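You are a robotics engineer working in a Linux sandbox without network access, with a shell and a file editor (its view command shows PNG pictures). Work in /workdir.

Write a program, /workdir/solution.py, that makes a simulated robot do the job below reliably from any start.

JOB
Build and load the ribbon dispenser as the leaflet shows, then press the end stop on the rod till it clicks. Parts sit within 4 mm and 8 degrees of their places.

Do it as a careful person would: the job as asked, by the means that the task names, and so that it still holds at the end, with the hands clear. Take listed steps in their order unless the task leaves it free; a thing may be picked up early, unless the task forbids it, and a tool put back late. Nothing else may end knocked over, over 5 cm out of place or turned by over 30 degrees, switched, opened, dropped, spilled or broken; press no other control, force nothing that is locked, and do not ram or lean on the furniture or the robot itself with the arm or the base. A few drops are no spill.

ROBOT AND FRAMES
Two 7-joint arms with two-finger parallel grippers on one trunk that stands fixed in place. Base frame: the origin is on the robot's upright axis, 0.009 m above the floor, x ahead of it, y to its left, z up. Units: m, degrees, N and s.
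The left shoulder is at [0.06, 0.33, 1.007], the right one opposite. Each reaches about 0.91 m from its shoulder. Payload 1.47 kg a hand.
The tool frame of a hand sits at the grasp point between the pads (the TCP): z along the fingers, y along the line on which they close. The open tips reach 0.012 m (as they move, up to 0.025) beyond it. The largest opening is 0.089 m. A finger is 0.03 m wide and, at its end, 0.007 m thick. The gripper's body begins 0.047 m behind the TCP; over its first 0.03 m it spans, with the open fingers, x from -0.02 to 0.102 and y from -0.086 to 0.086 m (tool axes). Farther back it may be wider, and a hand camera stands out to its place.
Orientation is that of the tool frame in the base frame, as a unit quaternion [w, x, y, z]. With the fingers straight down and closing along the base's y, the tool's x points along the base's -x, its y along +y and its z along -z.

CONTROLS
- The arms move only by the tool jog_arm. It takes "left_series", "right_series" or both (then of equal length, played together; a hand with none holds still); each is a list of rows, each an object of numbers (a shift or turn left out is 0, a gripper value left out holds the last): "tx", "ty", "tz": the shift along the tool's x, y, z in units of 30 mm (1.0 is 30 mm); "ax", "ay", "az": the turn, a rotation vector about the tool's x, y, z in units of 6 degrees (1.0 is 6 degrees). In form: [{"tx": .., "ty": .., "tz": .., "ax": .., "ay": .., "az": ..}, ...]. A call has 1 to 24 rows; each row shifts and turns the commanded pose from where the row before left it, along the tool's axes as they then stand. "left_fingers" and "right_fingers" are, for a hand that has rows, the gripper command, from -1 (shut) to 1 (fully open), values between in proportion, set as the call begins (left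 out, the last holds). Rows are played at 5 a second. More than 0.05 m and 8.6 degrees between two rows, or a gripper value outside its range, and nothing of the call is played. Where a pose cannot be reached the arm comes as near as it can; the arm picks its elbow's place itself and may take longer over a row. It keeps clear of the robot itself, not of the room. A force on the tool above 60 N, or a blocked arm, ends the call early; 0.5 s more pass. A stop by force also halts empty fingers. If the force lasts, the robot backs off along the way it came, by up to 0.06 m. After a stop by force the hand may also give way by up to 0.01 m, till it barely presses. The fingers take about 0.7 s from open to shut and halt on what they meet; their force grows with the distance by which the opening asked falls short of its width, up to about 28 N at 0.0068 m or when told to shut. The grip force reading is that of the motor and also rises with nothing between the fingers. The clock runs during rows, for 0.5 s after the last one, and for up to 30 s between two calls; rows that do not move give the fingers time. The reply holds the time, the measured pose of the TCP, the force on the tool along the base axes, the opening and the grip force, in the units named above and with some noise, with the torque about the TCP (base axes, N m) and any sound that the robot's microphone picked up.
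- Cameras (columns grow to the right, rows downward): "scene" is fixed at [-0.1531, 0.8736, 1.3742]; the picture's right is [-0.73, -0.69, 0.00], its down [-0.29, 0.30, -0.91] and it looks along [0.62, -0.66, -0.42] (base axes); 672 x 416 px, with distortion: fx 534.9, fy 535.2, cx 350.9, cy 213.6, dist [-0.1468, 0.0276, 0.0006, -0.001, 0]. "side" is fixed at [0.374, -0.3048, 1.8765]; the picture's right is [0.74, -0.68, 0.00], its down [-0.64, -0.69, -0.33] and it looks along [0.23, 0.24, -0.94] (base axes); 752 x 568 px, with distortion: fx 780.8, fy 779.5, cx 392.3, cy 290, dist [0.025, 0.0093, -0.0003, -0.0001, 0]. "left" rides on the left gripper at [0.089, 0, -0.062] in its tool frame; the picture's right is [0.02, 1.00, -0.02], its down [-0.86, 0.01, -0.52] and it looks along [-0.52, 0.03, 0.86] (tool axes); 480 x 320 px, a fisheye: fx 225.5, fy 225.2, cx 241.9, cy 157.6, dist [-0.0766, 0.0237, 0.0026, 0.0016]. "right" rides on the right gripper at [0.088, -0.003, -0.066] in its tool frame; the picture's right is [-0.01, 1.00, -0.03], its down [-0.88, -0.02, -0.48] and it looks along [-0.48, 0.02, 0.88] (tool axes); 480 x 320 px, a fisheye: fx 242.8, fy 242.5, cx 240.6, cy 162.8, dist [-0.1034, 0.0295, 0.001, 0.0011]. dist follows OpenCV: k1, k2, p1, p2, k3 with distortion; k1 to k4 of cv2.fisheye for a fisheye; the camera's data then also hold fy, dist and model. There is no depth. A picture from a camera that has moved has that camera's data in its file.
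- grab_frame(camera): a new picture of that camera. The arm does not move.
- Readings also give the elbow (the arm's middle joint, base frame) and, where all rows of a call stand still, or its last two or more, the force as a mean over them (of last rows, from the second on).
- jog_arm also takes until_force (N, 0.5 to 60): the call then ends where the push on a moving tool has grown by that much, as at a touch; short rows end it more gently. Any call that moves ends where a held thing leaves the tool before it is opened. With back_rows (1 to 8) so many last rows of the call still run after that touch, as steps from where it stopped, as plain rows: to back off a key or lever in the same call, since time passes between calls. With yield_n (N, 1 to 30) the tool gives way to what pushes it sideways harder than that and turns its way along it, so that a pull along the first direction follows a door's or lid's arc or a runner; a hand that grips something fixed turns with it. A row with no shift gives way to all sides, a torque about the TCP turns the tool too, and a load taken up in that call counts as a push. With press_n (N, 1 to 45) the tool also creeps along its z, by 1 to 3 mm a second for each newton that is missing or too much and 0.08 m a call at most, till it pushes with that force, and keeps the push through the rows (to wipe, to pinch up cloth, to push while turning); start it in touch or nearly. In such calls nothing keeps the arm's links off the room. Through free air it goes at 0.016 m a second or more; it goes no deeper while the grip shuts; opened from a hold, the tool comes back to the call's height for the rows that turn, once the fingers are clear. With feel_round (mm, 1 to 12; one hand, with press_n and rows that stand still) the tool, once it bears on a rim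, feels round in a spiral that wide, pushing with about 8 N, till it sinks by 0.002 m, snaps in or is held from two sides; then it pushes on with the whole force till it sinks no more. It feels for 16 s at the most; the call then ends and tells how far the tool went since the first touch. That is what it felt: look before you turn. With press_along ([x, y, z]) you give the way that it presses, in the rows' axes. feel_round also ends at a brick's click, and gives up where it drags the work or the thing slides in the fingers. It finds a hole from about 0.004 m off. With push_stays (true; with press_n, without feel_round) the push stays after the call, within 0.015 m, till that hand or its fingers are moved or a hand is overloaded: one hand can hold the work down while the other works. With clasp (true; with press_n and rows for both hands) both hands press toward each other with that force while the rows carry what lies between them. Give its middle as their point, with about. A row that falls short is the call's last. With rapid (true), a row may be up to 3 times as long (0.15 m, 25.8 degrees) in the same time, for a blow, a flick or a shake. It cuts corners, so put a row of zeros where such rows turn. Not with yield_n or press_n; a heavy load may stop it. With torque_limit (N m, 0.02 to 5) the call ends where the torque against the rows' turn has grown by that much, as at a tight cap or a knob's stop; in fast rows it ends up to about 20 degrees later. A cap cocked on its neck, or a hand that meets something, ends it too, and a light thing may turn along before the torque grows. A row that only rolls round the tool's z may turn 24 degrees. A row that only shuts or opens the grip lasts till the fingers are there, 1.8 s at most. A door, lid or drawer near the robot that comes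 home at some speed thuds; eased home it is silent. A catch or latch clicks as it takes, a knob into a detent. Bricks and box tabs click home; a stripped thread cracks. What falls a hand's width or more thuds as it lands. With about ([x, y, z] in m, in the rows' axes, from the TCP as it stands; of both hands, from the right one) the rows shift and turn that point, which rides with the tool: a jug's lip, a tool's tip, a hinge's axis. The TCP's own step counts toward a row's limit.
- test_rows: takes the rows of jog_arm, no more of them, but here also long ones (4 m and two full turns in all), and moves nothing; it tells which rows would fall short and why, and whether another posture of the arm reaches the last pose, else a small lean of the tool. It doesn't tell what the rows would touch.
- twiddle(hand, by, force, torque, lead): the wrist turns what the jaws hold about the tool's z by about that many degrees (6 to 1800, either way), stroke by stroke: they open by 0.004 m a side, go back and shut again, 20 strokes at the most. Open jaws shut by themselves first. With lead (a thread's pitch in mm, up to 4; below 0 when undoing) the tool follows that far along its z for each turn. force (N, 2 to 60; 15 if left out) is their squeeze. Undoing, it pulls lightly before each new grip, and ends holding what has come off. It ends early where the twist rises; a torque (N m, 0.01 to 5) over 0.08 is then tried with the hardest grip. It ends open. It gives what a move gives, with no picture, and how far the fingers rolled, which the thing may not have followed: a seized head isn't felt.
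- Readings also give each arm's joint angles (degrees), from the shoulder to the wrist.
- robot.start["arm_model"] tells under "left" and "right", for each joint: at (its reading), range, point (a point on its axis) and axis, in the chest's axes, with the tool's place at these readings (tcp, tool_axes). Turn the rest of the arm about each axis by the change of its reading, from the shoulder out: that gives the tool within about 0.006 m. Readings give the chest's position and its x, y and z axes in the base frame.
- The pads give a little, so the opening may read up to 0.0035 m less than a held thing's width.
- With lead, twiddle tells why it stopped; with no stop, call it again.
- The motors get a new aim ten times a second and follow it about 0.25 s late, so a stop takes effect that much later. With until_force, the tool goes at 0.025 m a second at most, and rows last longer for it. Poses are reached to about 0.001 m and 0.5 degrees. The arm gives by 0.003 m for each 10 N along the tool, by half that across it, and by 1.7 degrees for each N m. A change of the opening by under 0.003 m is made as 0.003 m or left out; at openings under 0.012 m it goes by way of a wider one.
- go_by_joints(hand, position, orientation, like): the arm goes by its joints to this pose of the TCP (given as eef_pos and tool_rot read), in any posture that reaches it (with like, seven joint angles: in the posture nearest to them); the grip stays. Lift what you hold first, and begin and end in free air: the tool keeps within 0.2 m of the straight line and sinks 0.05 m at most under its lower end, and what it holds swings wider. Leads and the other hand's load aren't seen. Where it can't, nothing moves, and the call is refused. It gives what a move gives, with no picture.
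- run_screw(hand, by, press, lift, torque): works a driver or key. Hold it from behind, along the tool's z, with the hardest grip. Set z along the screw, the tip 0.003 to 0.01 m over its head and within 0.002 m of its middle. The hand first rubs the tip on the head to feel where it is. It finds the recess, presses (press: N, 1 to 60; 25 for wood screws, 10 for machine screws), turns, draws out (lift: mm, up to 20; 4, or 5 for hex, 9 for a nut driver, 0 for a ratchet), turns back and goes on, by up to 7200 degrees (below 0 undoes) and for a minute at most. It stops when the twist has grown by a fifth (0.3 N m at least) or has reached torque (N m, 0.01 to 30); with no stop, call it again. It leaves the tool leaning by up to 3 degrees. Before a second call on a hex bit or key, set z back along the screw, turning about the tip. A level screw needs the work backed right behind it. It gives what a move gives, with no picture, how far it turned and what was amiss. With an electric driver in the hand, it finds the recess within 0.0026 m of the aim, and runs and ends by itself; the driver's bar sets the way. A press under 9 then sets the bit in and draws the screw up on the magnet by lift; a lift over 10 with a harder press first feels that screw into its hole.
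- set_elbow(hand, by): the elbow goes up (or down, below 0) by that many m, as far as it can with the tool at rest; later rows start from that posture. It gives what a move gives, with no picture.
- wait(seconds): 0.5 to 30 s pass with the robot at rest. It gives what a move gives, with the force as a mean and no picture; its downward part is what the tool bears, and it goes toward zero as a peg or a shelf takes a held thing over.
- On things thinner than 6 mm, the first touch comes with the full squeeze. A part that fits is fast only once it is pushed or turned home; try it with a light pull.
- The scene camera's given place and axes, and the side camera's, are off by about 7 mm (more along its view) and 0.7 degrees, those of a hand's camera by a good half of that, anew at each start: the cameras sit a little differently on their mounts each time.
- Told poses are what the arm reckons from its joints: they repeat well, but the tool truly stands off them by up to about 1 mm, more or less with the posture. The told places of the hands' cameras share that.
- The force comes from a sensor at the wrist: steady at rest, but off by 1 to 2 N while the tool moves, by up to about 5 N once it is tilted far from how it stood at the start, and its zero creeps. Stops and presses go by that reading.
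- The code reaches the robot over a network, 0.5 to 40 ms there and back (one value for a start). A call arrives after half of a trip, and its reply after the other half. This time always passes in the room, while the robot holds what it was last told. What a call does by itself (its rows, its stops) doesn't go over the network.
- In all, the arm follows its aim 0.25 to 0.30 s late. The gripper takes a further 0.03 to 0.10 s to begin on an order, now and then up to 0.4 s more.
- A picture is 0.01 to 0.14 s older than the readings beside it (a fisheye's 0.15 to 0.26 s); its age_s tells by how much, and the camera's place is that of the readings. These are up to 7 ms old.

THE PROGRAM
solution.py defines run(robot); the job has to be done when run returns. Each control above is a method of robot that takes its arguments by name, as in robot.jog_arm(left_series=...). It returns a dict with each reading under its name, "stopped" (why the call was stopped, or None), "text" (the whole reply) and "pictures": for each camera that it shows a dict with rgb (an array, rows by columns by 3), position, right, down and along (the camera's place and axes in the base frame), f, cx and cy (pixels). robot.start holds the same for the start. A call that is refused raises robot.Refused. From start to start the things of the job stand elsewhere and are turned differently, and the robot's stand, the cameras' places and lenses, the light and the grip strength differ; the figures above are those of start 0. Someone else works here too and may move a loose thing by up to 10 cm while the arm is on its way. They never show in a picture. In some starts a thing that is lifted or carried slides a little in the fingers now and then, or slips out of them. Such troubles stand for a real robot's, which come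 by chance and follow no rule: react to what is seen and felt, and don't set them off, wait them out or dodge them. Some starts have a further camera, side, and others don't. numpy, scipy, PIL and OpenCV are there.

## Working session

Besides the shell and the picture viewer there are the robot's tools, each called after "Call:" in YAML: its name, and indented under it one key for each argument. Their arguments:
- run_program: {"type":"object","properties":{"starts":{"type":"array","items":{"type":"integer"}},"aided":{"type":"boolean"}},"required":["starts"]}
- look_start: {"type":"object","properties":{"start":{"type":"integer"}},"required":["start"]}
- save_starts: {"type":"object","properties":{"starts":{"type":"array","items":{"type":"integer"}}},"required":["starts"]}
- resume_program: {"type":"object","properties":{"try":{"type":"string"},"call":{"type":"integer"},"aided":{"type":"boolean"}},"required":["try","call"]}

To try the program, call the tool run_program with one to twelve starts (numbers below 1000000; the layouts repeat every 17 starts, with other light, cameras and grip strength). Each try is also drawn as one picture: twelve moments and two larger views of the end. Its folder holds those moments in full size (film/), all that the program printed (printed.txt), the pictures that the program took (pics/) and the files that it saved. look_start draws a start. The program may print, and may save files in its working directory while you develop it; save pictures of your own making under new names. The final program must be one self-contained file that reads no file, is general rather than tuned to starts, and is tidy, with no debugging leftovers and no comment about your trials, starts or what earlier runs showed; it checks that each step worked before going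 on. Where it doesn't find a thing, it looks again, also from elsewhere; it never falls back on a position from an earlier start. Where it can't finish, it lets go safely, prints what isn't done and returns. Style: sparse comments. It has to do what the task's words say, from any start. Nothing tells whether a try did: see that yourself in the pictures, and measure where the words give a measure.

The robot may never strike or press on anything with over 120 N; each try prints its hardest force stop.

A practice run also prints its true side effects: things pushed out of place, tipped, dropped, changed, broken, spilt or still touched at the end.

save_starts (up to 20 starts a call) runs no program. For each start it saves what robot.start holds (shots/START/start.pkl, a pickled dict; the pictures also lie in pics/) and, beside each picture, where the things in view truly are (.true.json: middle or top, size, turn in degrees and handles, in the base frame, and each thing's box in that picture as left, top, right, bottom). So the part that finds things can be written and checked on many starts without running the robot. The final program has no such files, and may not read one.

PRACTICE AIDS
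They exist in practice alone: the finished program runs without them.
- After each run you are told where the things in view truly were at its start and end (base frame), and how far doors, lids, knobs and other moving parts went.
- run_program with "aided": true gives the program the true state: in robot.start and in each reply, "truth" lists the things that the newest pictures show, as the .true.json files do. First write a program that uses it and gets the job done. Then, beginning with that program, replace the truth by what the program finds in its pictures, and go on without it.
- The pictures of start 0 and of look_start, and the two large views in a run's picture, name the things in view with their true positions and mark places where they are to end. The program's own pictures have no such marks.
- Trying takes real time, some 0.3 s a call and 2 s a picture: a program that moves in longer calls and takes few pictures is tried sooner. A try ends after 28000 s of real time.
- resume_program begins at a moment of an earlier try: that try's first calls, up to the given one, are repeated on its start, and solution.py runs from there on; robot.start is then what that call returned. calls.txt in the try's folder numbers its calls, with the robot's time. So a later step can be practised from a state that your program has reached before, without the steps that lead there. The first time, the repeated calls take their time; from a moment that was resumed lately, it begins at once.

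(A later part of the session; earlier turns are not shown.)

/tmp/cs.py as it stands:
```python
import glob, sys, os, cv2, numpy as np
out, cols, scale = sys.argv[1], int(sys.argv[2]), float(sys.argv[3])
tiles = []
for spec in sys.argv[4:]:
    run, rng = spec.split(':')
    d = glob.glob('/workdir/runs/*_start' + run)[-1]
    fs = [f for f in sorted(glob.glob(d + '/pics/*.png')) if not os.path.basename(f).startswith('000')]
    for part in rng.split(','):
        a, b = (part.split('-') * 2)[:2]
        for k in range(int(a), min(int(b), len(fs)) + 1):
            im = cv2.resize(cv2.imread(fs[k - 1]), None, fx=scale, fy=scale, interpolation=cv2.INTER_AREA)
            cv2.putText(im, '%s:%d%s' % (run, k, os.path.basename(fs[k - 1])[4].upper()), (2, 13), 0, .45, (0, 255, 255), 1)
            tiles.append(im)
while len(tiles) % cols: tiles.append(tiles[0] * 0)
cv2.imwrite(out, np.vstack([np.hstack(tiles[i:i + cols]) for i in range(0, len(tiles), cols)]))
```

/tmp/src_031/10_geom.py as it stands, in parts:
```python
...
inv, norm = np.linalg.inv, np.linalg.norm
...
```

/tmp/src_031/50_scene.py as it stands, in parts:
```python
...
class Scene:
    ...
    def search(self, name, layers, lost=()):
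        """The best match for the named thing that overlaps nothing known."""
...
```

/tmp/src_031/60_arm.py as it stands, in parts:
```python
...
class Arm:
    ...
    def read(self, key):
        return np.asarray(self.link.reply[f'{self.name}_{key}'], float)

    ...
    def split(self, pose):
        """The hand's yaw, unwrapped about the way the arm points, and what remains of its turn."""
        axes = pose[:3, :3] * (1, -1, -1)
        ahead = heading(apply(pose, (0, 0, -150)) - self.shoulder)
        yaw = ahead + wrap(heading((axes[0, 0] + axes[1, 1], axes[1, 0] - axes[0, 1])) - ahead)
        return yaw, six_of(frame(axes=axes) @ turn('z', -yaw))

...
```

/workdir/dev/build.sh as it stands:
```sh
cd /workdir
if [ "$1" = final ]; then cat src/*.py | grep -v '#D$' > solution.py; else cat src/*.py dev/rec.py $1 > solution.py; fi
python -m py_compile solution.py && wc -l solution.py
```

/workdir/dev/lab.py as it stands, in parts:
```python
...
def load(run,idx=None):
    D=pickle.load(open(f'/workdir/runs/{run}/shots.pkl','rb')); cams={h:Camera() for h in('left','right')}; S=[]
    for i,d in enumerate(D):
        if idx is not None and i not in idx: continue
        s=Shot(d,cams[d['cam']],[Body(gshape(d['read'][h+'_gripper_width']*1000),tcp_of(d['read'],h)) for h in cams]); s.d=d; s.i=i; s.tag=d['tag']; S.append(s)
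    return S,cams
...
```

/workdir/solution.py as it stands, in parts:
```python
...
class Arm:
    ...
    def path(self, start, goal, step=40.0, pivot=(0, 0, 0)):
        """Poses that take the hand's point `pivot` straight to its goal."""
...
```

View /workdir/v/c105.png

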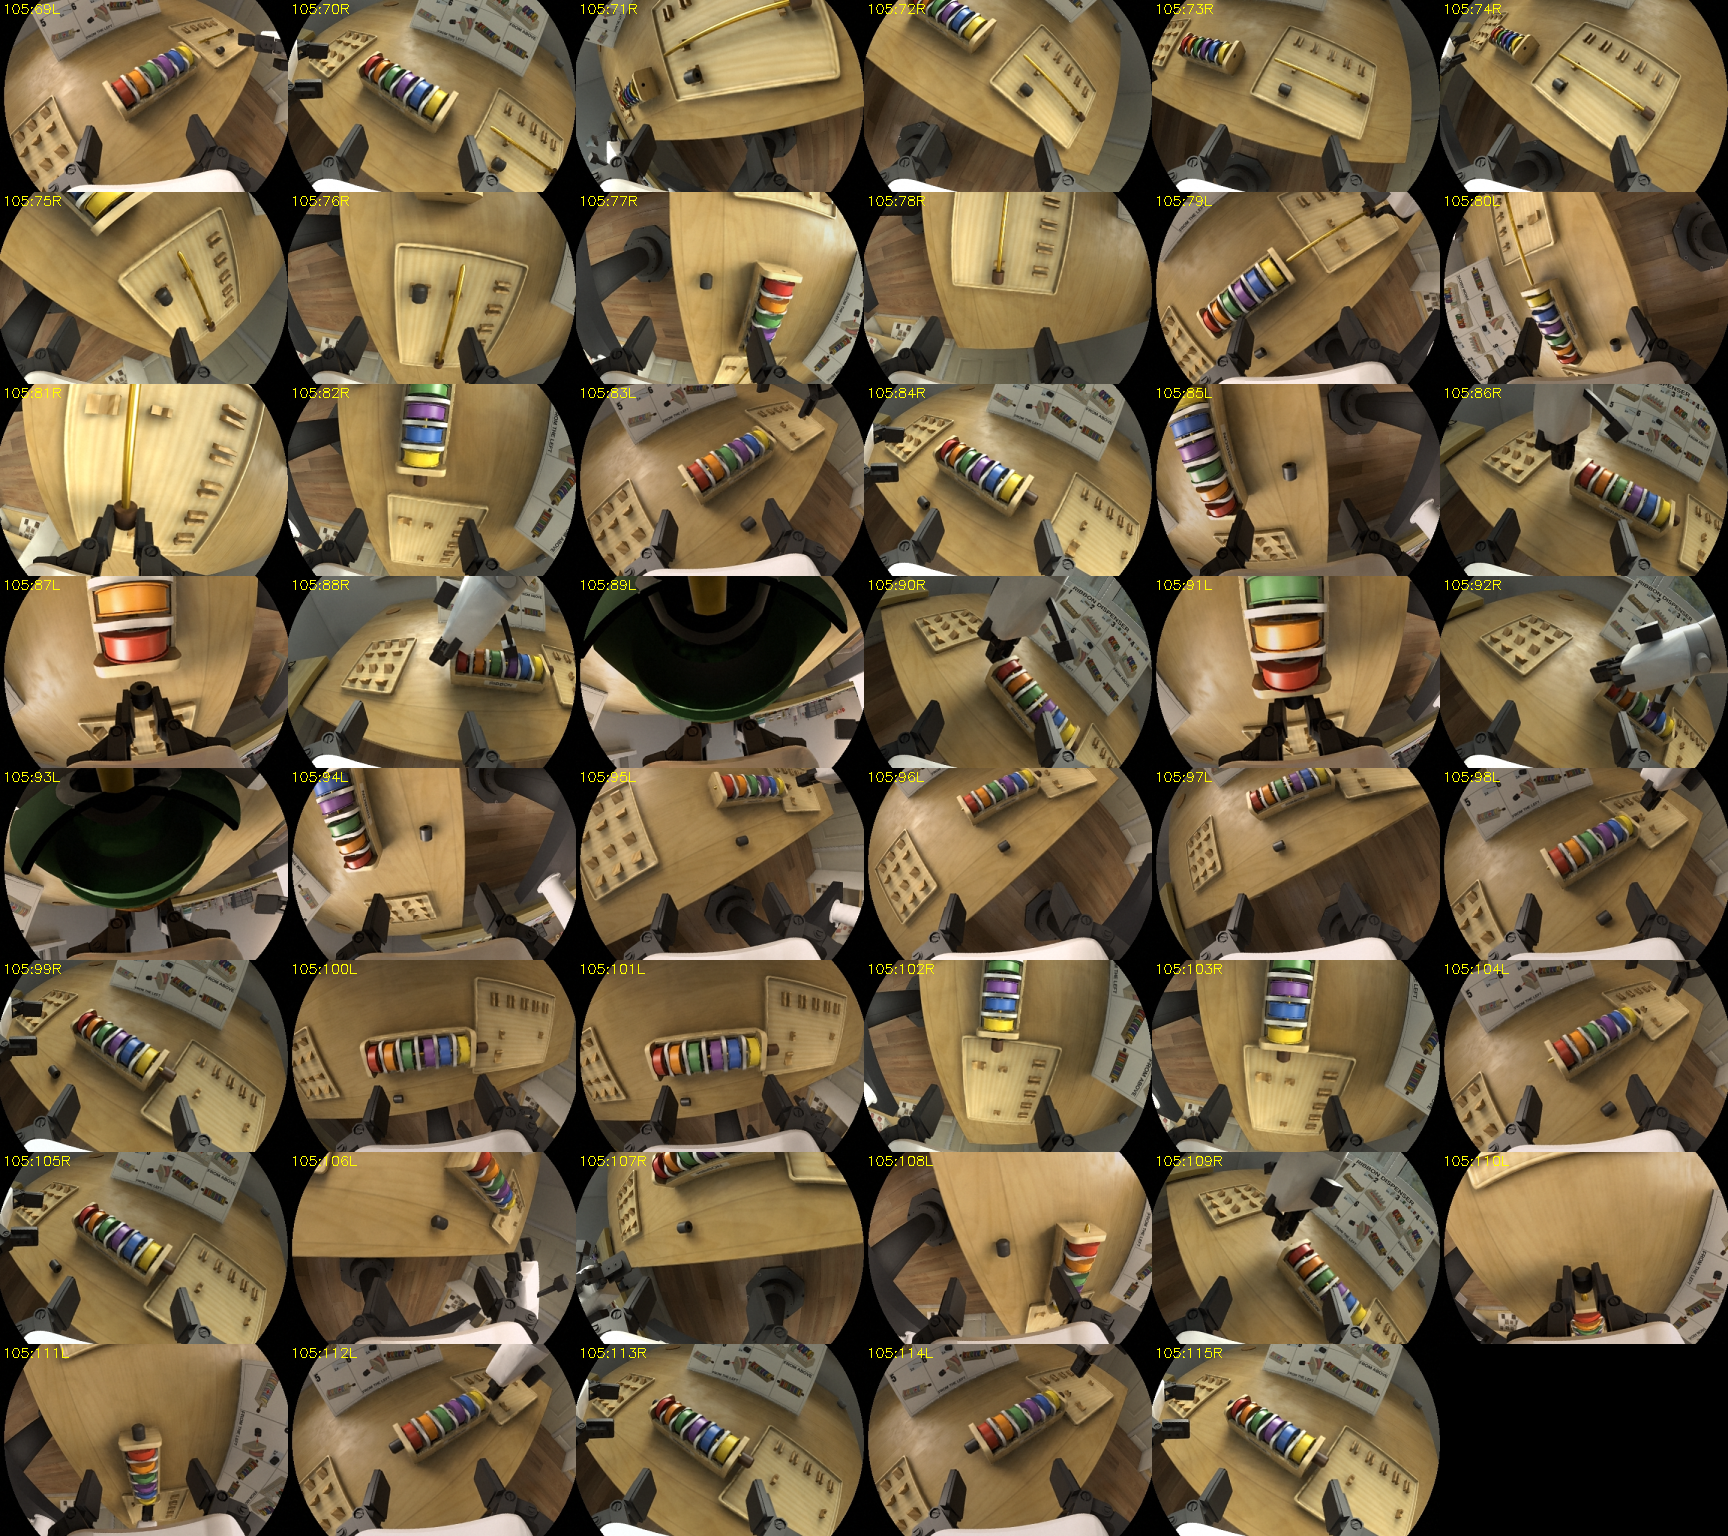

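```bash
cd /workdir; python /tmp/cs.py v/c105b.png 3 1.15 105:85-93; python - <<'E'
import glob, json, os, numpy as np
fs=[f for f in sorted(glob.glob('/workdir/runs/032_start105/pics/*.json')) if not os.path.basename(f).startswith('000')]
for k in (85,87,89,91,93,110):
    d=json.load(open(fs[k-1])); a=np.array(d['along']); print(k, os.path.basename(fs[k-1]), d['position'], a, 'slant', round(np.degrees(np.arccos(-a[2])),1))
E
grep -n "^SLIP\|^TRACK\|^GOOD\|^SURE\|^STOP\|^HOUSING\|^HAND_BALLS\|^LIFT\|^SLIDE\|^LIMIT" -A1 solution.py; sed -n 559,622p solution.py; sed -n 1190,1320p solution.py
```

```text
85 653_left.json [0.5201, 0.0369, 0.8862] [-0.0557  0.5395 -0.8401] slant 32.8
87 666_left.json [0.6351, 0.1178, 0.8457] [-0.0658  0.5415 -0.8382] slant 33.0
89 695_left.json [0.6372, 0.0611, 0.7815] [-0.0598  0.9177 -0.3929] slant 66.9
91 731_left.json [0.6416, 0.0747, 0.8491] [-0.0681  0.565  -0.8223] slant 34.7
93 760_left.json [0.6439, 0.0383, 0.7827] [-0.0384  0.9235 -0.3815] slant 67.6
110 912_left.json [0.6667, 0.2443, 0.8453] [ 0.0475 -0.543  -0.8384] slant 33.0
94:STOP_END = 10.2
95-ROD_SEAT, STOP_SEAT = BASE_END - KNOB_START, -BASE_END - STOP_END - 1
--
264:STOP = Shape(2.5).prism(arc(10.6), -STOP_END, STOP_END)
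265-TRAYS = reel_tray_shape(), parts_tray_shape()
--
712:GOOD, SURE = 0.45, 0.58
713-
--
977:HAND_BALLS = np.array([(0, 0, 0, 28), (0, 0, -45, 45), (85, 0, -78, 38), (10, 35, -95, 48), (10, -35, -95, 48),
978-                       (0, 0, -160, 55), (0, 0, -240, 62)], float)
--
1190:LIFT = 70.0
1191:LIMIT = 24.0
1192-SPINS = [turn('x', angle) for angle in range(0, 360, 10)]
1193:HOUSING = grid(np.arange(62, 103, 10), span(24, 12), (-48, -65))
1194-
--
1405:TRACK = {BASE: (5, 5, 0.5, 0, 0, 3), DIVIDER: (2, 2, 0.5, 0.5, 0.5, 3), REEL: (4, 3, 0.7, 0, 1, 6),
1406-         ROD: (4, 2, 0.7, 0, 0.3, 1), STOP: (4, 6, 0.7, 0, 1, 10)}
1407:SLIP = {DIVIDER: (0, 5, 5, 10, 0, 0), REEL: (0, 5, 5, 0, 0, 0), ROD: (3, 2, 5, 0, 3, 1), STOP: (4, 0, 3, 0, 5, 1)}
1408:SLIDE = 16.0
1409-OVERVIEWS = ((680, 0, -50, 25, 370), (660, 150, 40, 15, 350), (730, 230, 0, 40, 430), (660, 330, -60, 15, 350),
def scatter(body, spread, shots, others, count=500):
    """Try many small moves of the body and keep the one that suits the pictures best."""
    moves = np.random.default_rng(0).uniform(-1, 1, (count, 6)) * spread[:6]
    moves[0] = 0
    poses = np.c_[Rotation.from_rotvec(moves[:, 3:], degrees=True).as_matrix() - np.eye(3), moves[:, :3, None]]
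    changes = (body.pose[:3, :3] @ poses).reshape(count, 12)

    def moved(shot, points):
        pixels, slopes = shot.linearise(points)
        levers = np.c_[body.inner(points) * body.scale, np.ones(len(points))]
        flows = np.einsum('nij,nk->iknj', slopes, levers).reshape(12, -1)
        return pixels + (changes @ flows).reshape(count, -1, 2), slopes

    edges, tints = [np.zeros((count, 1))], [np.zeros((count, 1))]
    for shot in shots:
        points, tangents = shot.outline(body, others)
        if len(points):
            stride = 1 + len(points) // 150
            pixels, slopes = moved(shot, points[::stride])
            x, y = image_normals(tangents[::stride], slopes).T
            field = sample(shot.soft_edges, pixels)
            edges.append(field[..., 0] * (x * x - y * y) + field[..., 1] * 2 * x * y)
        tints += [shot.tint(name, moved(shot, points)[0]) for name, points in patches_in_view(body, shot, others)]
    scores = np.hstack(edges).mean(1) + np.hstack(tints).mean(1)
    body.pose, body.rating = body.pose @ motion(moves[np.argmax(scores)]), scores.max()
    return body


def best_views(point, shots, count=6):
    seeing = [shot for shot in shots if shot.sees(point[None])[0]]
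    return sorted(seeing, key=lambda shot: norm(shot.pose[:3, 3] - point))[:count]


def fit(body, spread, shots, others=()):
    """A copy of the body moved onto the pictures, with a rating of the match from 0 to 1."""
    others = [other for other in others if other is not body and norm(other.centre - body.centre) < 200]
    body, spread = body.at(body.pose), np.array(spread, float)
    for share in (1, 0.4):
        scatter(body, spread * share, shots, others)
    body.rating = adjust({body: spread}, shots, others)[0]
    if patches(body):
        body.rating *= min(1.0, 0.4 + tint_of(body, shots, others))
    return body


def best_of(bodies):
    return max(bodies, key=lambda body: body.rating)


def tumble(body, shots, others, is_possible):
    """The best match near the body's place in any attitude, rated down for that freedom."""
    others = [other for other in others if other.distance(body.centre[None])[0] < 50]
    spins = range(0, 360, 30) if body.shape is DIVIDER else [0]
    middle = frame(-body.shape.flesh.mean(0))
    tries = [body.at(frame(body.centre) @ turn('z', yaw) @ turn('y', lean) @ turn('x', spin) @ middle)
             for lean, last, step in ((0, 180, 30), (25, 360, 30), (50, 360, 45), (75, 360, 120))
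             for yaw in range(0, last, step) for spin in spins]
    for reach, keep in ((12, 24), (8, 6)):
        tries = [scatter(guess, np.repeat((reach, 15), 3), shots, others) for guess in tries]
        tries = sorted(tries, key=lambda guess: -guess.rating - is_possible(guess))[:keep]
    loose = 5, 5, 5, 10, 10, 10
    best = best_of([fit(fit(guess, loose, shots, others), loose, shots, others) for guess in tries])
    best.rating *= 0.9
    return best
LIFT = 70.0
LIMIT = 24.0
SPINS = [turn('x', angle) for angle in range(0, 360, 10)]
HOUSING = grid(np.arange(62, 103, 10), span(24, 12), (-48, -65))


def grip_at(cost, tip, attitude, width, margin):
    """A grip in the part's axes, given by the place of the fingers' ends."""
    return Grip(cost, frame(tip, attitude) @ shift(z=-tip_reach(width)), width, min(width + margin, OPEN))


def fitting_grips(part):
    """Grips with which a part can be brought to its place."""
    size, grips = part.scale, []
    for way, tilt in itertools.product((1, -1), range(0, 51, 10)):
        lean, endwise, crosswise = np.radians(tilt), hand(90 - 90 * way, tilt), hand(90 * way, tilt)
        if part.shape is BASE:
            grips += [grip_at((x / 35) ** 2 + (tilt / 50) ** 2, (x, 0, 10 + tilt / 8), endwise, 71 * size, 30)
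                      for x in span(40, 20) if tilt < 50]
        elif part.shape is DIVIDER:
            grips.append(grip_at((tilt / 50 - 0.5) ** 2, (0, way * tilt / 8, -3), crosswise, 5.8, 7))
        elif part.shape is REEL:
            corner = tilt / 3 - 15, REEL_RADIUS * size - 15 - tilt / 20
            tip = 0, way * (corner[0] + 15 * np.cos(lean)), corner[1] + 15 * np.sin(lean)
            grips.append(grip_at((tilt / 60) ** 2, tip, crosswise, 17.5 * size, 13))
        elif tilt < (40 if (way < 0) == (part.shape is ROD) else 10):
            tip = (KNOB_START * size + 16.5, 0, -6) if part.shape is ROD else (-6, 0, -3.5)
            grips.append(grip_at((tilt / 40) ** 2, tip, endwise, 21 * size, 12))
    return grips


# Ways to pinch a part: the hand's axes, the width, where the pads can bear and how much of that they need.
PINCHES = {
    DIVIDER: [(hand(90), 5.8, spots(0, (-26, 26), (-25, 12)), 0.16), (hand(0), 58.6, spots((-3, 3), 0, (-26, 4)), 0.3),
              (hand(0, 0, 90), 41.5, spots((-3, 3), (-18, 18), -6.4), 0.3)],
    REEL: [(hand(90), 17.5, spots(0, (-15, 15), (11, 24)), 0.8), (hand(0), 51.6, spots((-8, 8), 0, (-6, 6)), 0.7)],
    STOP: [(hand(90), 22, spots(0, (-6, 6), (-5, 5)), 0.9), (hand(0), 21, spots((-9, 9), 0, (-4, 4)), 0.7)],
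    ROD: [(hand(0), 21, spots((97, 115), 0, (-4, 4)), 0.7), (hand(0), 7.2, spots((10, 35), 0, (-2, 2)), 1.2)]}


def moving_grips(part):
    """Grips with which a part can be put down somewhere else."""
    grips = []
    for pinch, angle, flip in itertools.product(PINCHES[part.shape], range(0, 360, 10), (0, 180)):
        axes, width, bearing, need = pinch
        attitude = axes @ turn('y', angle) @ turn('z', flip)
        if part.shape is not DIVIDER and attitude[2, 2] > (0.4 if abs(axes[0, 0]) > 0.5 else -0.8):
            continue
        x, y, z = apply(inv(attitude), bearing * part.scale).T
        for aside, depth in grid(span(10, 10), z.min() + np.arange(3, 19, 1.5)):
            share = ((abs(x - x.mean() - aside) < 15) & (z < depth)).mean()
            if share > need / 2:
                tip = apply(attitude, (x.mean() + aside, y[0], depth))
                grips.append(grip_at((need / share) ** 2 / 2, tip, attitude, width * part.scale, 8 + width / 10))
    return grips


def is_handy(pose, roll):
    return pose[2, 2] < -0.25 and pose[2, 0] > -0.68 and abs(pose[2, 1]) < np.sin(np.radians(roll))


def way_out(pose):
    """The steepest way up that runs along the pads."""
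    return unit(UP - pose[:3, 1] * pose[2, 1])


def cheapest(options, price, limit):
    """The least of cost + price(item) below the limit over (cost, item) pairs, pricing as few as possible."""
    best = None
    for cost, item in sorted(options, key=lambda option: option[0]):
        if cost >= limit:
            break
        cost += price(item)
        if cost < limit:
            limit, best = cost, item
    return limit, best


class Planner:
    def __init__(self, link, scene):
        self.link, self.scene, self.misses = link, scene, []

    def price(self, arm, pose, part, *openings):
        """How strained the arm and how cramped the hand is at a pose."""
        fingers = [gripper_shape(round(opening)).edges[:, :3] for opening in openings]
        points = apply(pose, np.vstack([HOUSING, *fingers]))
        points = points[points[:, 2] < points[:, 2].min() + 70]
        gaps = self.scene.gaps(np.vstack([points + way_out(pose) * rise for rise in (0, 12, 28)]), part)
        cramped = (np.maximum(3 - gaps, 0) ** 2 / 8 - 4 * np.minimum(gaps, 0)).sum()
        return cramped + arm.strain(pose, shift(z=LIFT) @ pose) / 2

    def best_pick(self, arm, part, grip, limit):
        """The jaws straighten a reel that they meet a little askew, which can gain reach or room."""
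        options, straightens = [], part.shape is REEL and grip.width < 19 and grip.cost < 0.7
        askew = grid(span(8, 8), span(12, 4)) if straightens else [(0, 0)]
        for spin in SPINS[::3 if part.has_fallen else 1] if part.shape in (REEL, ROD, STOP) else SPINS[:1]:
            pose = part.pose @ spin @ grip.pose
            if is_handy(pose, 50):
                tip = apply(pose, (0, 0, 18))
                missed = sum(2 * np.exp(-(norm(six_of(inv(miss) @ pose)) / 20) ** 2) for miss in self.misses)
                options += [((yaw / 8) ** 2 + (roll / 7) ** 2 + 4 * pose[2, 1] ** 2 + 1 + pose[2, 2] + missed,
                             frame(tip, turn('z', yaw) @ pose @ turn('x', roll)) @ shift(z=-18)) for yaw, roll in askew]
        return cheapest(options, lambda pose: self.price(arm, pose, part, grip.opening, grip.width), limit)

    def best_goal(self, arm, part, grip, pick, goals, limit):
        def price(goal):
            pose = goal @ grip.pose
            haul = ((arm.split(pose)[0] - arm.split(pick)[0]) / 300) ** 2 + norm(pick[:3, 3] - arm.home[:3, 3]) / 1000
            if abs(goal[2, 3] - self.scene.seat(0)[2, 3]) > 0.01:
                return haul + self.price(arm, pose, part, grip.opening, grip.width)
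            return haul + arm.strain(pose, shift(z=LIFT) @ goal @ shift(230 * (part.shape is ROD)) @ grip.pose) / 2

        options = [(cost + 4 * pose[2, 1] ** 2, goal) for cost, goal in goals if is_handy(pose := goal @ grip.pose, 25)]
        return cheapest(options, price, limit)

    def plan(self, part, goals, grips, arms=None, limit=LIMIT):
        best, least = NO_PLAN, min((cost for cost, _ in goals), default=np.inf)
        for grip, arm in itertools.product(sorted(grips, key=lambda grip: grip.cost), arms or self.link.arms):
            budget = min(limit, best.cost) - grip.cost
            if budget < least + 0.2:
                break
            cheapest_goal = min((cost for cost, goal in goals if is_handy(goal @ grip.pose, 25)), default=np.inf)
            cost, pick = self.best_pick(arm, part, grip, budget - cheapest_goal - 0.2)
            if pick is not None:
                more, goal = self.best_goal(arm, part, grip, pick, goals, budget - cost)
                if goal is not None:
                    best = Plan(grip.cost + cost + more, arm, grip, pick, goal)
        return best

    def fitting(self, part, seat, arms):
        """A plan that takes the part straight to its seat."""
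```

View /workdir/v/c105b.png

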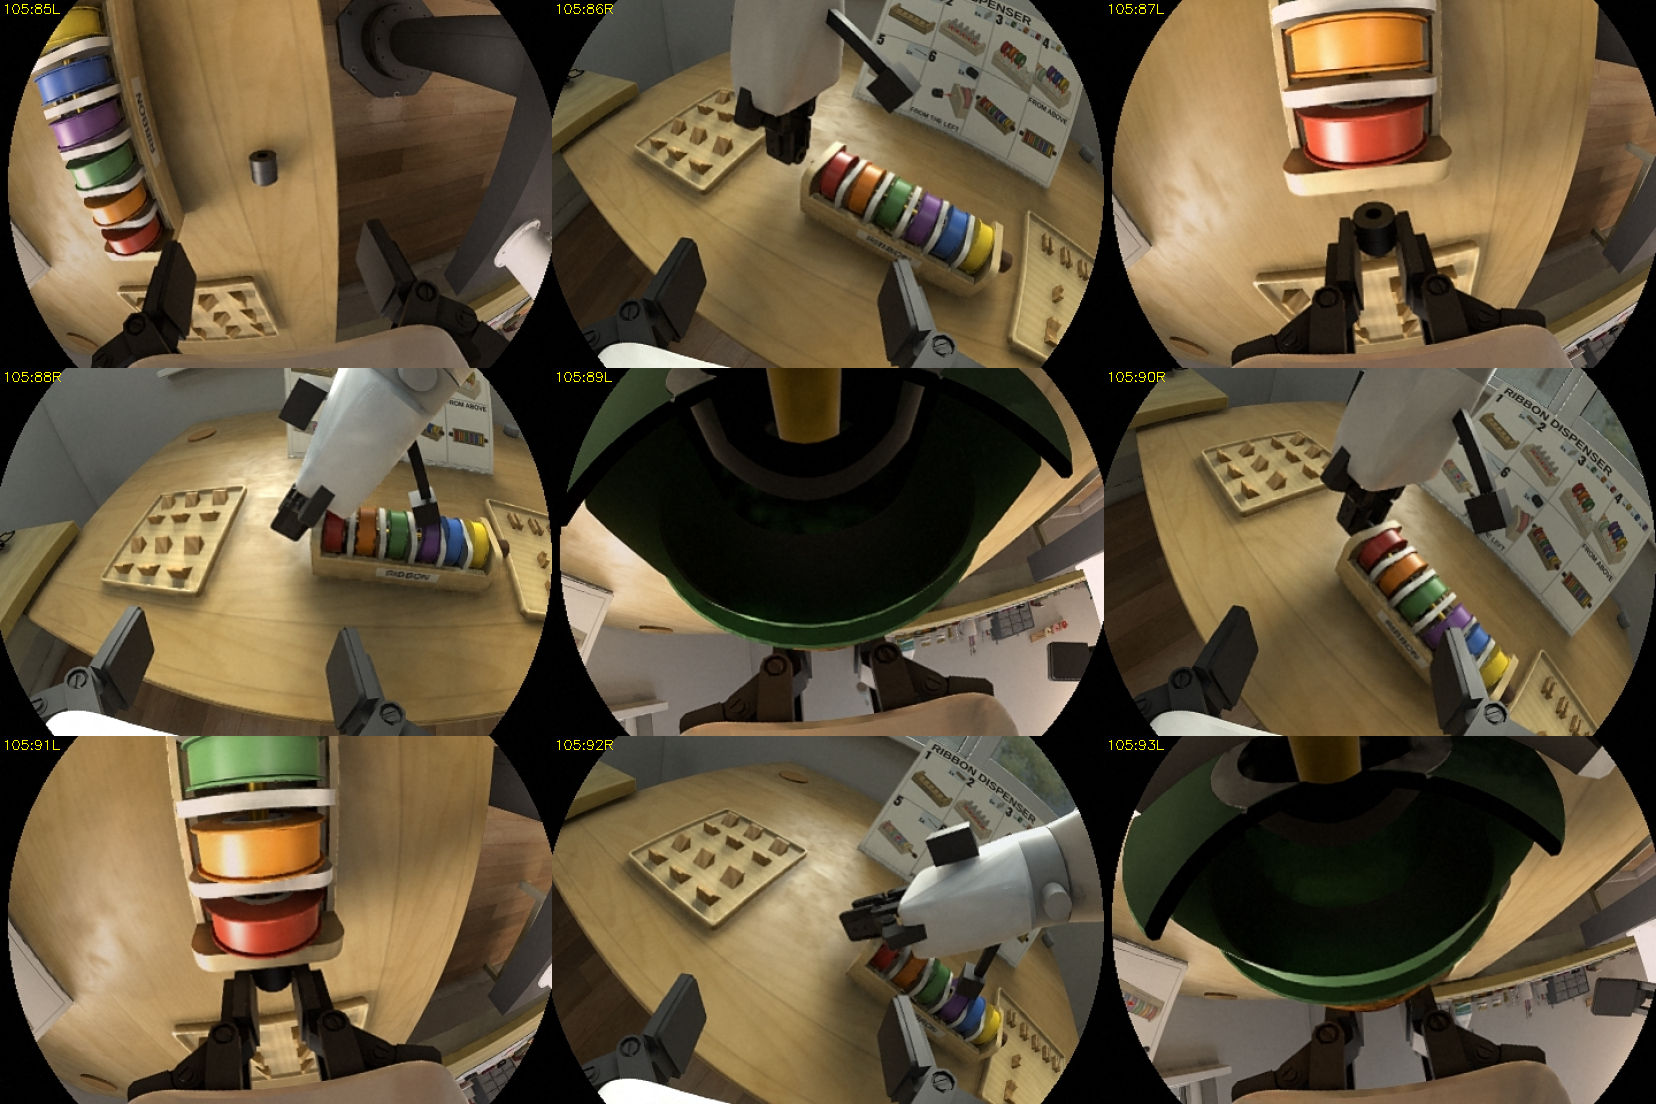

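```bash
cd /workdir; python /tmp/cs.py v/c1.png 7 0.5 102:69-94 106:71-98
```

```text
(no output)
```

View /workdir/v/c1.png

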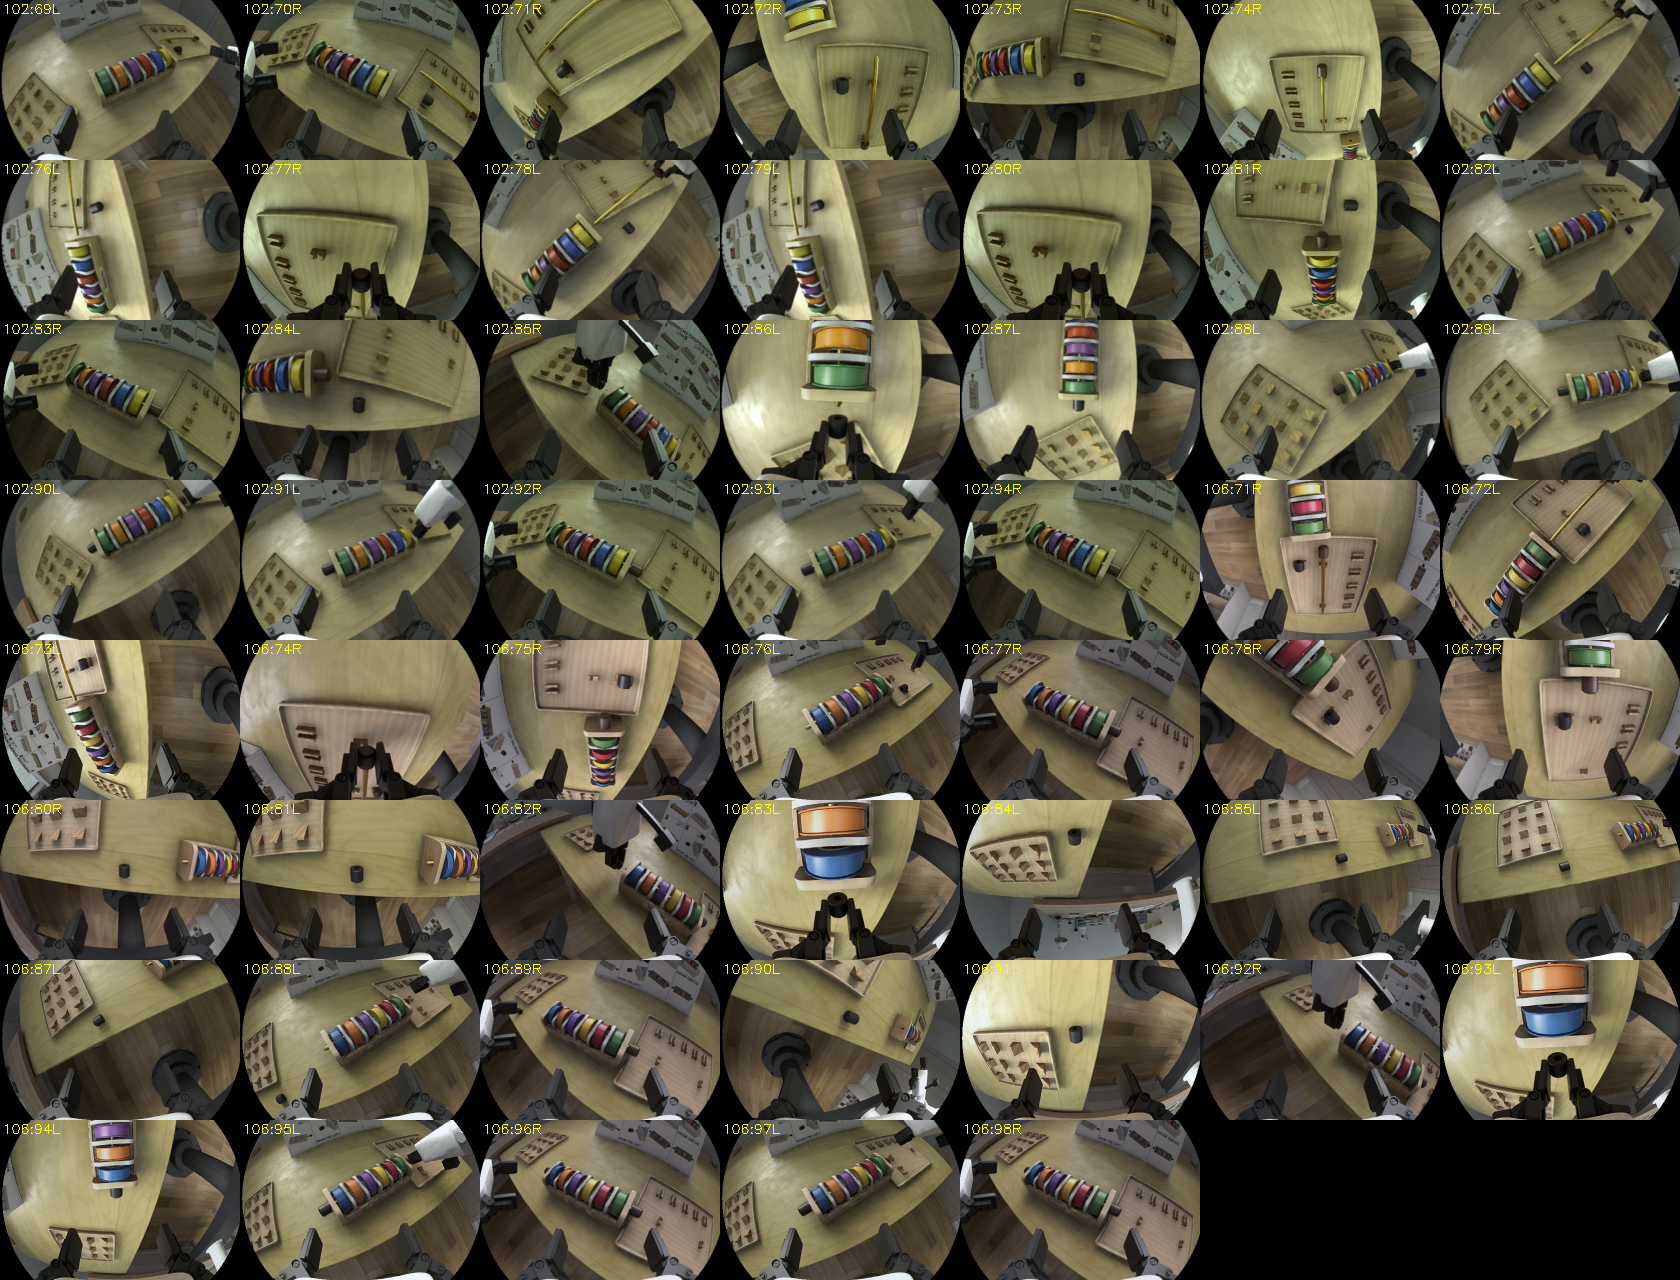

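```bash
cd /workdir; python /tmp/cs.py v/c2.png 7 0.5 104:34-42,72-75 107:34-42,72-101
```

```text
(no output)
```

View /workdir/v/c2.png

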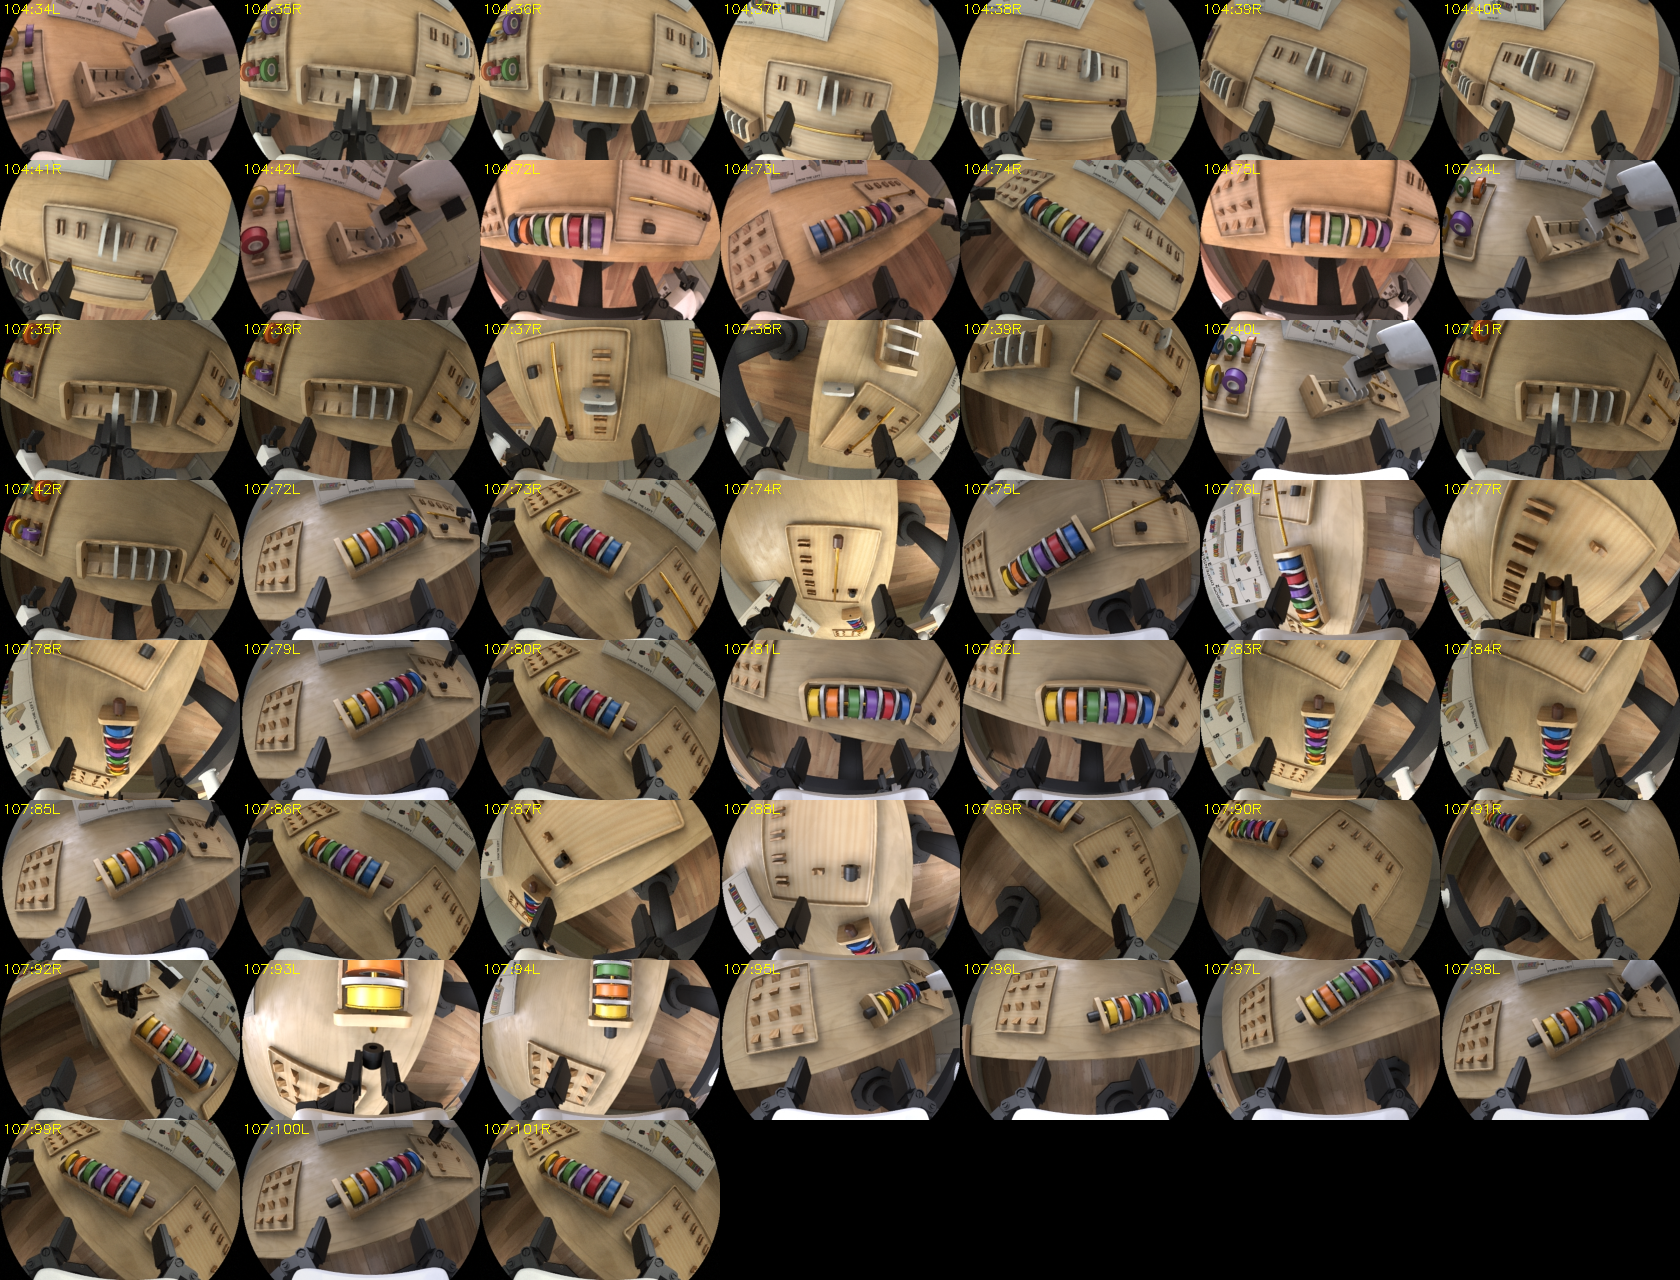

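```bash
cd /workdir; grep -n "def watch" -A36 src/80_hands.py; grep -n "def fit_stop" -A36 src/90_job.py; grep -A14 "putting on the end stop" runs/031_start95/log.txt | cut -c1-220 | tail -22
```

```text
264:    def watch(self, arm, target, views, later=()):
265-        """Measure the base, and the part in the fingers, with both cameras; False if the base had moved away."""
266-        scene, part, base = self.scene, arm.held, self.scene.base
267-        shots = []
268-        for bearing, slant, distance in views:
269-            shots += self.look(arm.other, target, heading(base.axis) + 90 - bearing * arm.other.side, slant, distance,
270-                               [pose @ inv(arm.hold) for pose in later])
271-        shots.append(arm.snap())
272-        self.check_grip(arm)
273-        match = fit(part, SLIP[part.shape], shots, scene.bodies)
274-        if match.rating < SURE or part.shape is ROD:
275-            angles = span(12, 3) if part.shape is ROD else span(30, 15)
276-            turned = [arm.pose @ shift(x, 0, 18 + z) @ turn('y', angle) @ shift(z=-18) @ arm.hold
277-                      for x, z, angle in grid(span(7, 7), (0, 7, 14), angles)]
278-            others = [body for body in scene.bodies if body is not part]
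279-            slipped = best_of([fit(part.at(pose), SLIP[part.shape], shots, others) for pose in turned])
280-            match = slipped if slipped.rating > match.rating + 0.04 else match
281-        expected, part.pose = part.pose, match.pose
282-        if in_place := self.track(base, shots):
283-            play = {shot.play: np.repeat((0.5, 0.05), 3) * (1 if shot.camera is arm.camera else 3) for shot in shots}
284-            moved = base.at(base.pose)
285-            adjust({moved: TRACK[BASE], part: SLIP[part.shape], **play}, shots, scene.bodies[1:])
286-            scene.update(base, moved.pose)
287-        part.pose = self.follow_part(part, expected) @ expected
288-        log('  watch', round(match.rating, 2), 'in hand', six_of(inv(expected) @ part.pose), 'base', true_err(base), 'part', true_err(part))  #D
289-        arm.hold = inv(arm.pose) @ part.pose
290-        if not in_place:
291-            self.find_again(base)
292-        return in_place
293-
294-    def is_free(self, arm):
295-        """Whether the part in the fingers can be carried off."""
296-        scene, part = self.scene, arm.held
297-        if abs(arm.opening - arm.width) > 3:
298-            return scene.gaps(part.outer(part.shape.skin), part).min() > 4
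299-        return part not in scene.fitted and not scene.is_threaded(part)
300-
336:    def fit_stop(self, stop):
337-        scene, left = self.scene, self.link.left
338-        _, likeness = self.fetch(stop, STOP_SEAT, [left])
339-        self.link.sounds.clear()
340-        for feelers in FEELERS:
341-            start = scene.seat(STOP_SEAT - 25)
342-            self.line_up(left, start @ likeness)
343-            if self.watch(left, start[:3, 3], [(35, 60, 200)]) and self.slide_on(stop, likeness, feelers):
344-                return self.leave(left, STOP_SEAT)
345-        stop.way_known = False
346-        raise Trouble('the end stop did not go onto the rod')
347-
348-    def slide_on(self, stop, likeness, feelers):
349-        """Push the end stop over the rod's tip while the right hand backs the knob."""
350-        scene, (left, right) = self.scene, self.link.arms
351-        note_give = self.back_up(right, self.press_poses(right, ROD_SEAT + KNOB_END), 0, 18)
352-        for y, z in feelers:
353-            left.settle(scene.seat(STOP_SEAT - 18) @ shift(0, y, z - 0.7) @ likeness @ inv(left.hold))
354-            left.move(frame(scene.base.axis * 30) @ left.aim, 3, until_force=7)
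355-            note_give()
356-            short = -scene.offset(stop, STOP_SEAT)[0]
357-            log('  slid', scene.offset(stop, STOP_SEAT), scene.base.centre[:2], right.read('contact_force'), left.read('contact_force'))  #D
358-            if short <= 6.5:
359-                break
360-            self.guide(left, scene.seat(STOP_SEAT - 25) @ likeness, 3)
361-        right.move(frame(scene.base.axis * 15) @ right.aim, 3)
362-        return short <= 6.5
363-
364-    def press(self):
365-        """Squeeze the end stop and the knob between the backs of both hands till the stop clicks."""
366-        link, axis = self.link, self.scene.base.axis
367-        ends = {link.left: STOP_SEAT - STOP_END, link.right: ROD_SEAT + KNOB_END}
368-        poses = self.stand_by({arm: self.press_poses(arm, along) for arm, along in ends.items()}, 0, 18)
369-        standing = {arm: arm.aim for arm in link.arms}
370-        for _ in range(24):
371-            stopped = link.follow({arm: [frame(axis * arm.side * step) @ arm.aim for step in (1.5, 3)]
372-                                   for arm in link.arms})
567 == putting on the end stop
574   track stop 0.64 [ 0.1  0.  -0. ] true err [-0.1 -0.  -0.3]
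574   mark stop (10.2, 0, 0) left 0.8934096693992615
574  take stop left 0.79 w 21 yaw -87 77 tilt roll [ 3.8 -0.5] [640.4 368.2 756.6]
579   track stop 0.56 [0.3 0.7 0.1] true err [ 0.2  0.7 -0.2]
584   down [ 0.1  0.7  0.6 -0.   0.2 -0.2] False
585   gripped 21.2 20.8
595   track base 0.77 [ 1.4 -0.7 -0.2] true err [ 0.9 -1.2  0.3]
595   watch 0.53 in hand [ 0.2 -0.   0.7  0.  -2.8 -1.2] base [-0.5 -1.2  0.2] part [-1.  -0.8 -0. ]
604   slid [-0.6 -1.9 -1.3] [616.1 259. ] [-0.1 -0.6  0.2] [0.6 0.4 0.7]
611   track base 0.88 [ 1.1  0.7 -0.1] true err [ 0.2 -0.3  0.1]
611   track stop 0.59 [ 2.3 -1.9 -1. ] true err [-0.8 -0.8 -1.1]
611   seated? stop [ 0.6  0.9 -2.3] 1.0
611 == checking the dispenser
622   track base 0.76 [-0.2  0.2 -0.2] true err [ 0.  -0.1 -0.1]
```

```bash
cd /workdir; python - <<'E'
import glob, re, numpy as np
rows=[]
for f in sorted(glob.glob('runs/0[23]*/log.txt')):
    if int(f[5:8])<23: continue
    L=open(f).read().splitlines(); on=False
    for i,l in enumerate(L):
        if ' == ' in l: on='putting on the end stop' in l
        m=on and re.search(r'watch ([\d.]+) in hand \[([^\]]*)\]',l)
        if m:
            v=np.array(m.group(2).split(),float); out=[]
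            for k in L[i+1:]:
                if 'watch' in k or ' == ' in k: break
                s=re.search(r'slid \[ *([-\d.]+)',k)
                if s: out.append(float(s.group(1)))
                if 'TROUBLE' in k: out.append(k.split('TROUBLE')[1][:50])
            rows.append((f[5:-8],float(m.group(1)),v,out))
print(len(rows),'watches; first push ok:',sum(len(r[3])==1 and not isinstance(r[3][0],str) for r in rows))
print('turn percentiles',np.percentile([np.linalg.norm(r[2][3:]) for r in rows],[50,75,90,95,100]).round(1))
for r in rows:
    if np.linalg.norm(r[2][3:])>6 or len(r[3])!=1 or isinstance(r[3][0],str): print(*r)
E
sed -n '625,660p' runs/032_start106/calls.txt | tr '\n' ';' | cut -c1-100; ls runs/032_start106/pics | grep png | sed -n '86,90p'
```

```text
70 watches; first push ok: 45
turn percentiles [ 1.9  2.9  3.8  5.5 37.4]
023_start10 0.62 [-0.6 -0.   1.2  0.  -1.6  0. ] []
023_start12 0.61 [ 0.1 -0.  -0.4 -0.  -2.8  1.3] []
023_start40 0.49 [-0.  -0.   0.8 -0.  -4.  -0.3] []
023_start42 0.66 [-0.4 -0.  -0.5  0.   0.7 -0.3] []
023_start47 0.64 [-0.4 -0.   0.  -0.  -3.  -0.4] []
023_start48 0.63 [ 1.3 -0.   2.9  0.   1.5 -1.1] []
023_start50 0.65 [-0.   0.   0.2 -0.  -1.9  0.1] []
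023_start7 0.67 [-0.6 -0.  -0.8 -0.   1.1 -0.3] []
024_start51 0.59 [-0.3  0.  -0.8  0.   3.8 -0.2] []
024_start52 0.46 [ 1.   0.  -0.8 -0.   0.4  0.1] []
024_start53 0.69 [ 0.1 -0.   0.  -0.   0.8 -0.1] []
024_start54 0.61 [-1.   0.  -1.2 -0.  -3.5  0.9] []
024_start55 0.54 [-0.7  0.  -0.9  0.   1.5 -0.3] []
024_start56 0.61 [-0.4 -0.  -1.8 -0.   0.9  0.8] []
024_start57 0.48 [ 0.8  0.  -0.1  0.  -3.2  0. ] []
024_start58 0.61 [ 0.2 -0.   0.1 -0.   0.3  0.6] []
024_start59 0.55 [-0.5  0.   1.1 -0.  -1.7 -0. ] []
024_start60 0.59 [ 0.3 -0.   1.2 -0.  -1.4 -0.7] []
024_start61 0.5 [ 2.1 -0.  -1.3 -0.  -2.7 -0.2] []
024_start62 0.69 [-0.1  0.   1.7  0.  -2.1  0.4] []
026_start55 0.56 [-1.5  0.  -1.8 -0.  -1.  -0.7] [' the base was not found ']
026_start57 0.52 [-0.9 -0.   0.9  0.  -4.4 -0.5] [-10.7, -10.2, -2.4]
027_start74 0.48 [ 1.5 -0.  -0.6 -0.  -6.5 -0.5] [-8.1, -7.9, -0.1]
027_start76 0.53 [-11.    0.   -4.2  -0.  -37.4  -0.7] [-21.7, -22.5, -21.6, -40.4]
027_start76 0.21 [-6.  -0.1 -5.4  0.  32.4 -1.1] [' the right hand did not get to its pose ']
625 962.7 s wait;626 964.1 s jog_arm;627 965.5 s jog_arm;628 968.4 s jog_arm;629 969.8 s jog_arm;630
655_right.png
657_left.png
693_left.png
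698_left.png
702_left.png
```

```bash
cd /workdir; bash dev/build.sh
```

```text
2236 solution.py
```

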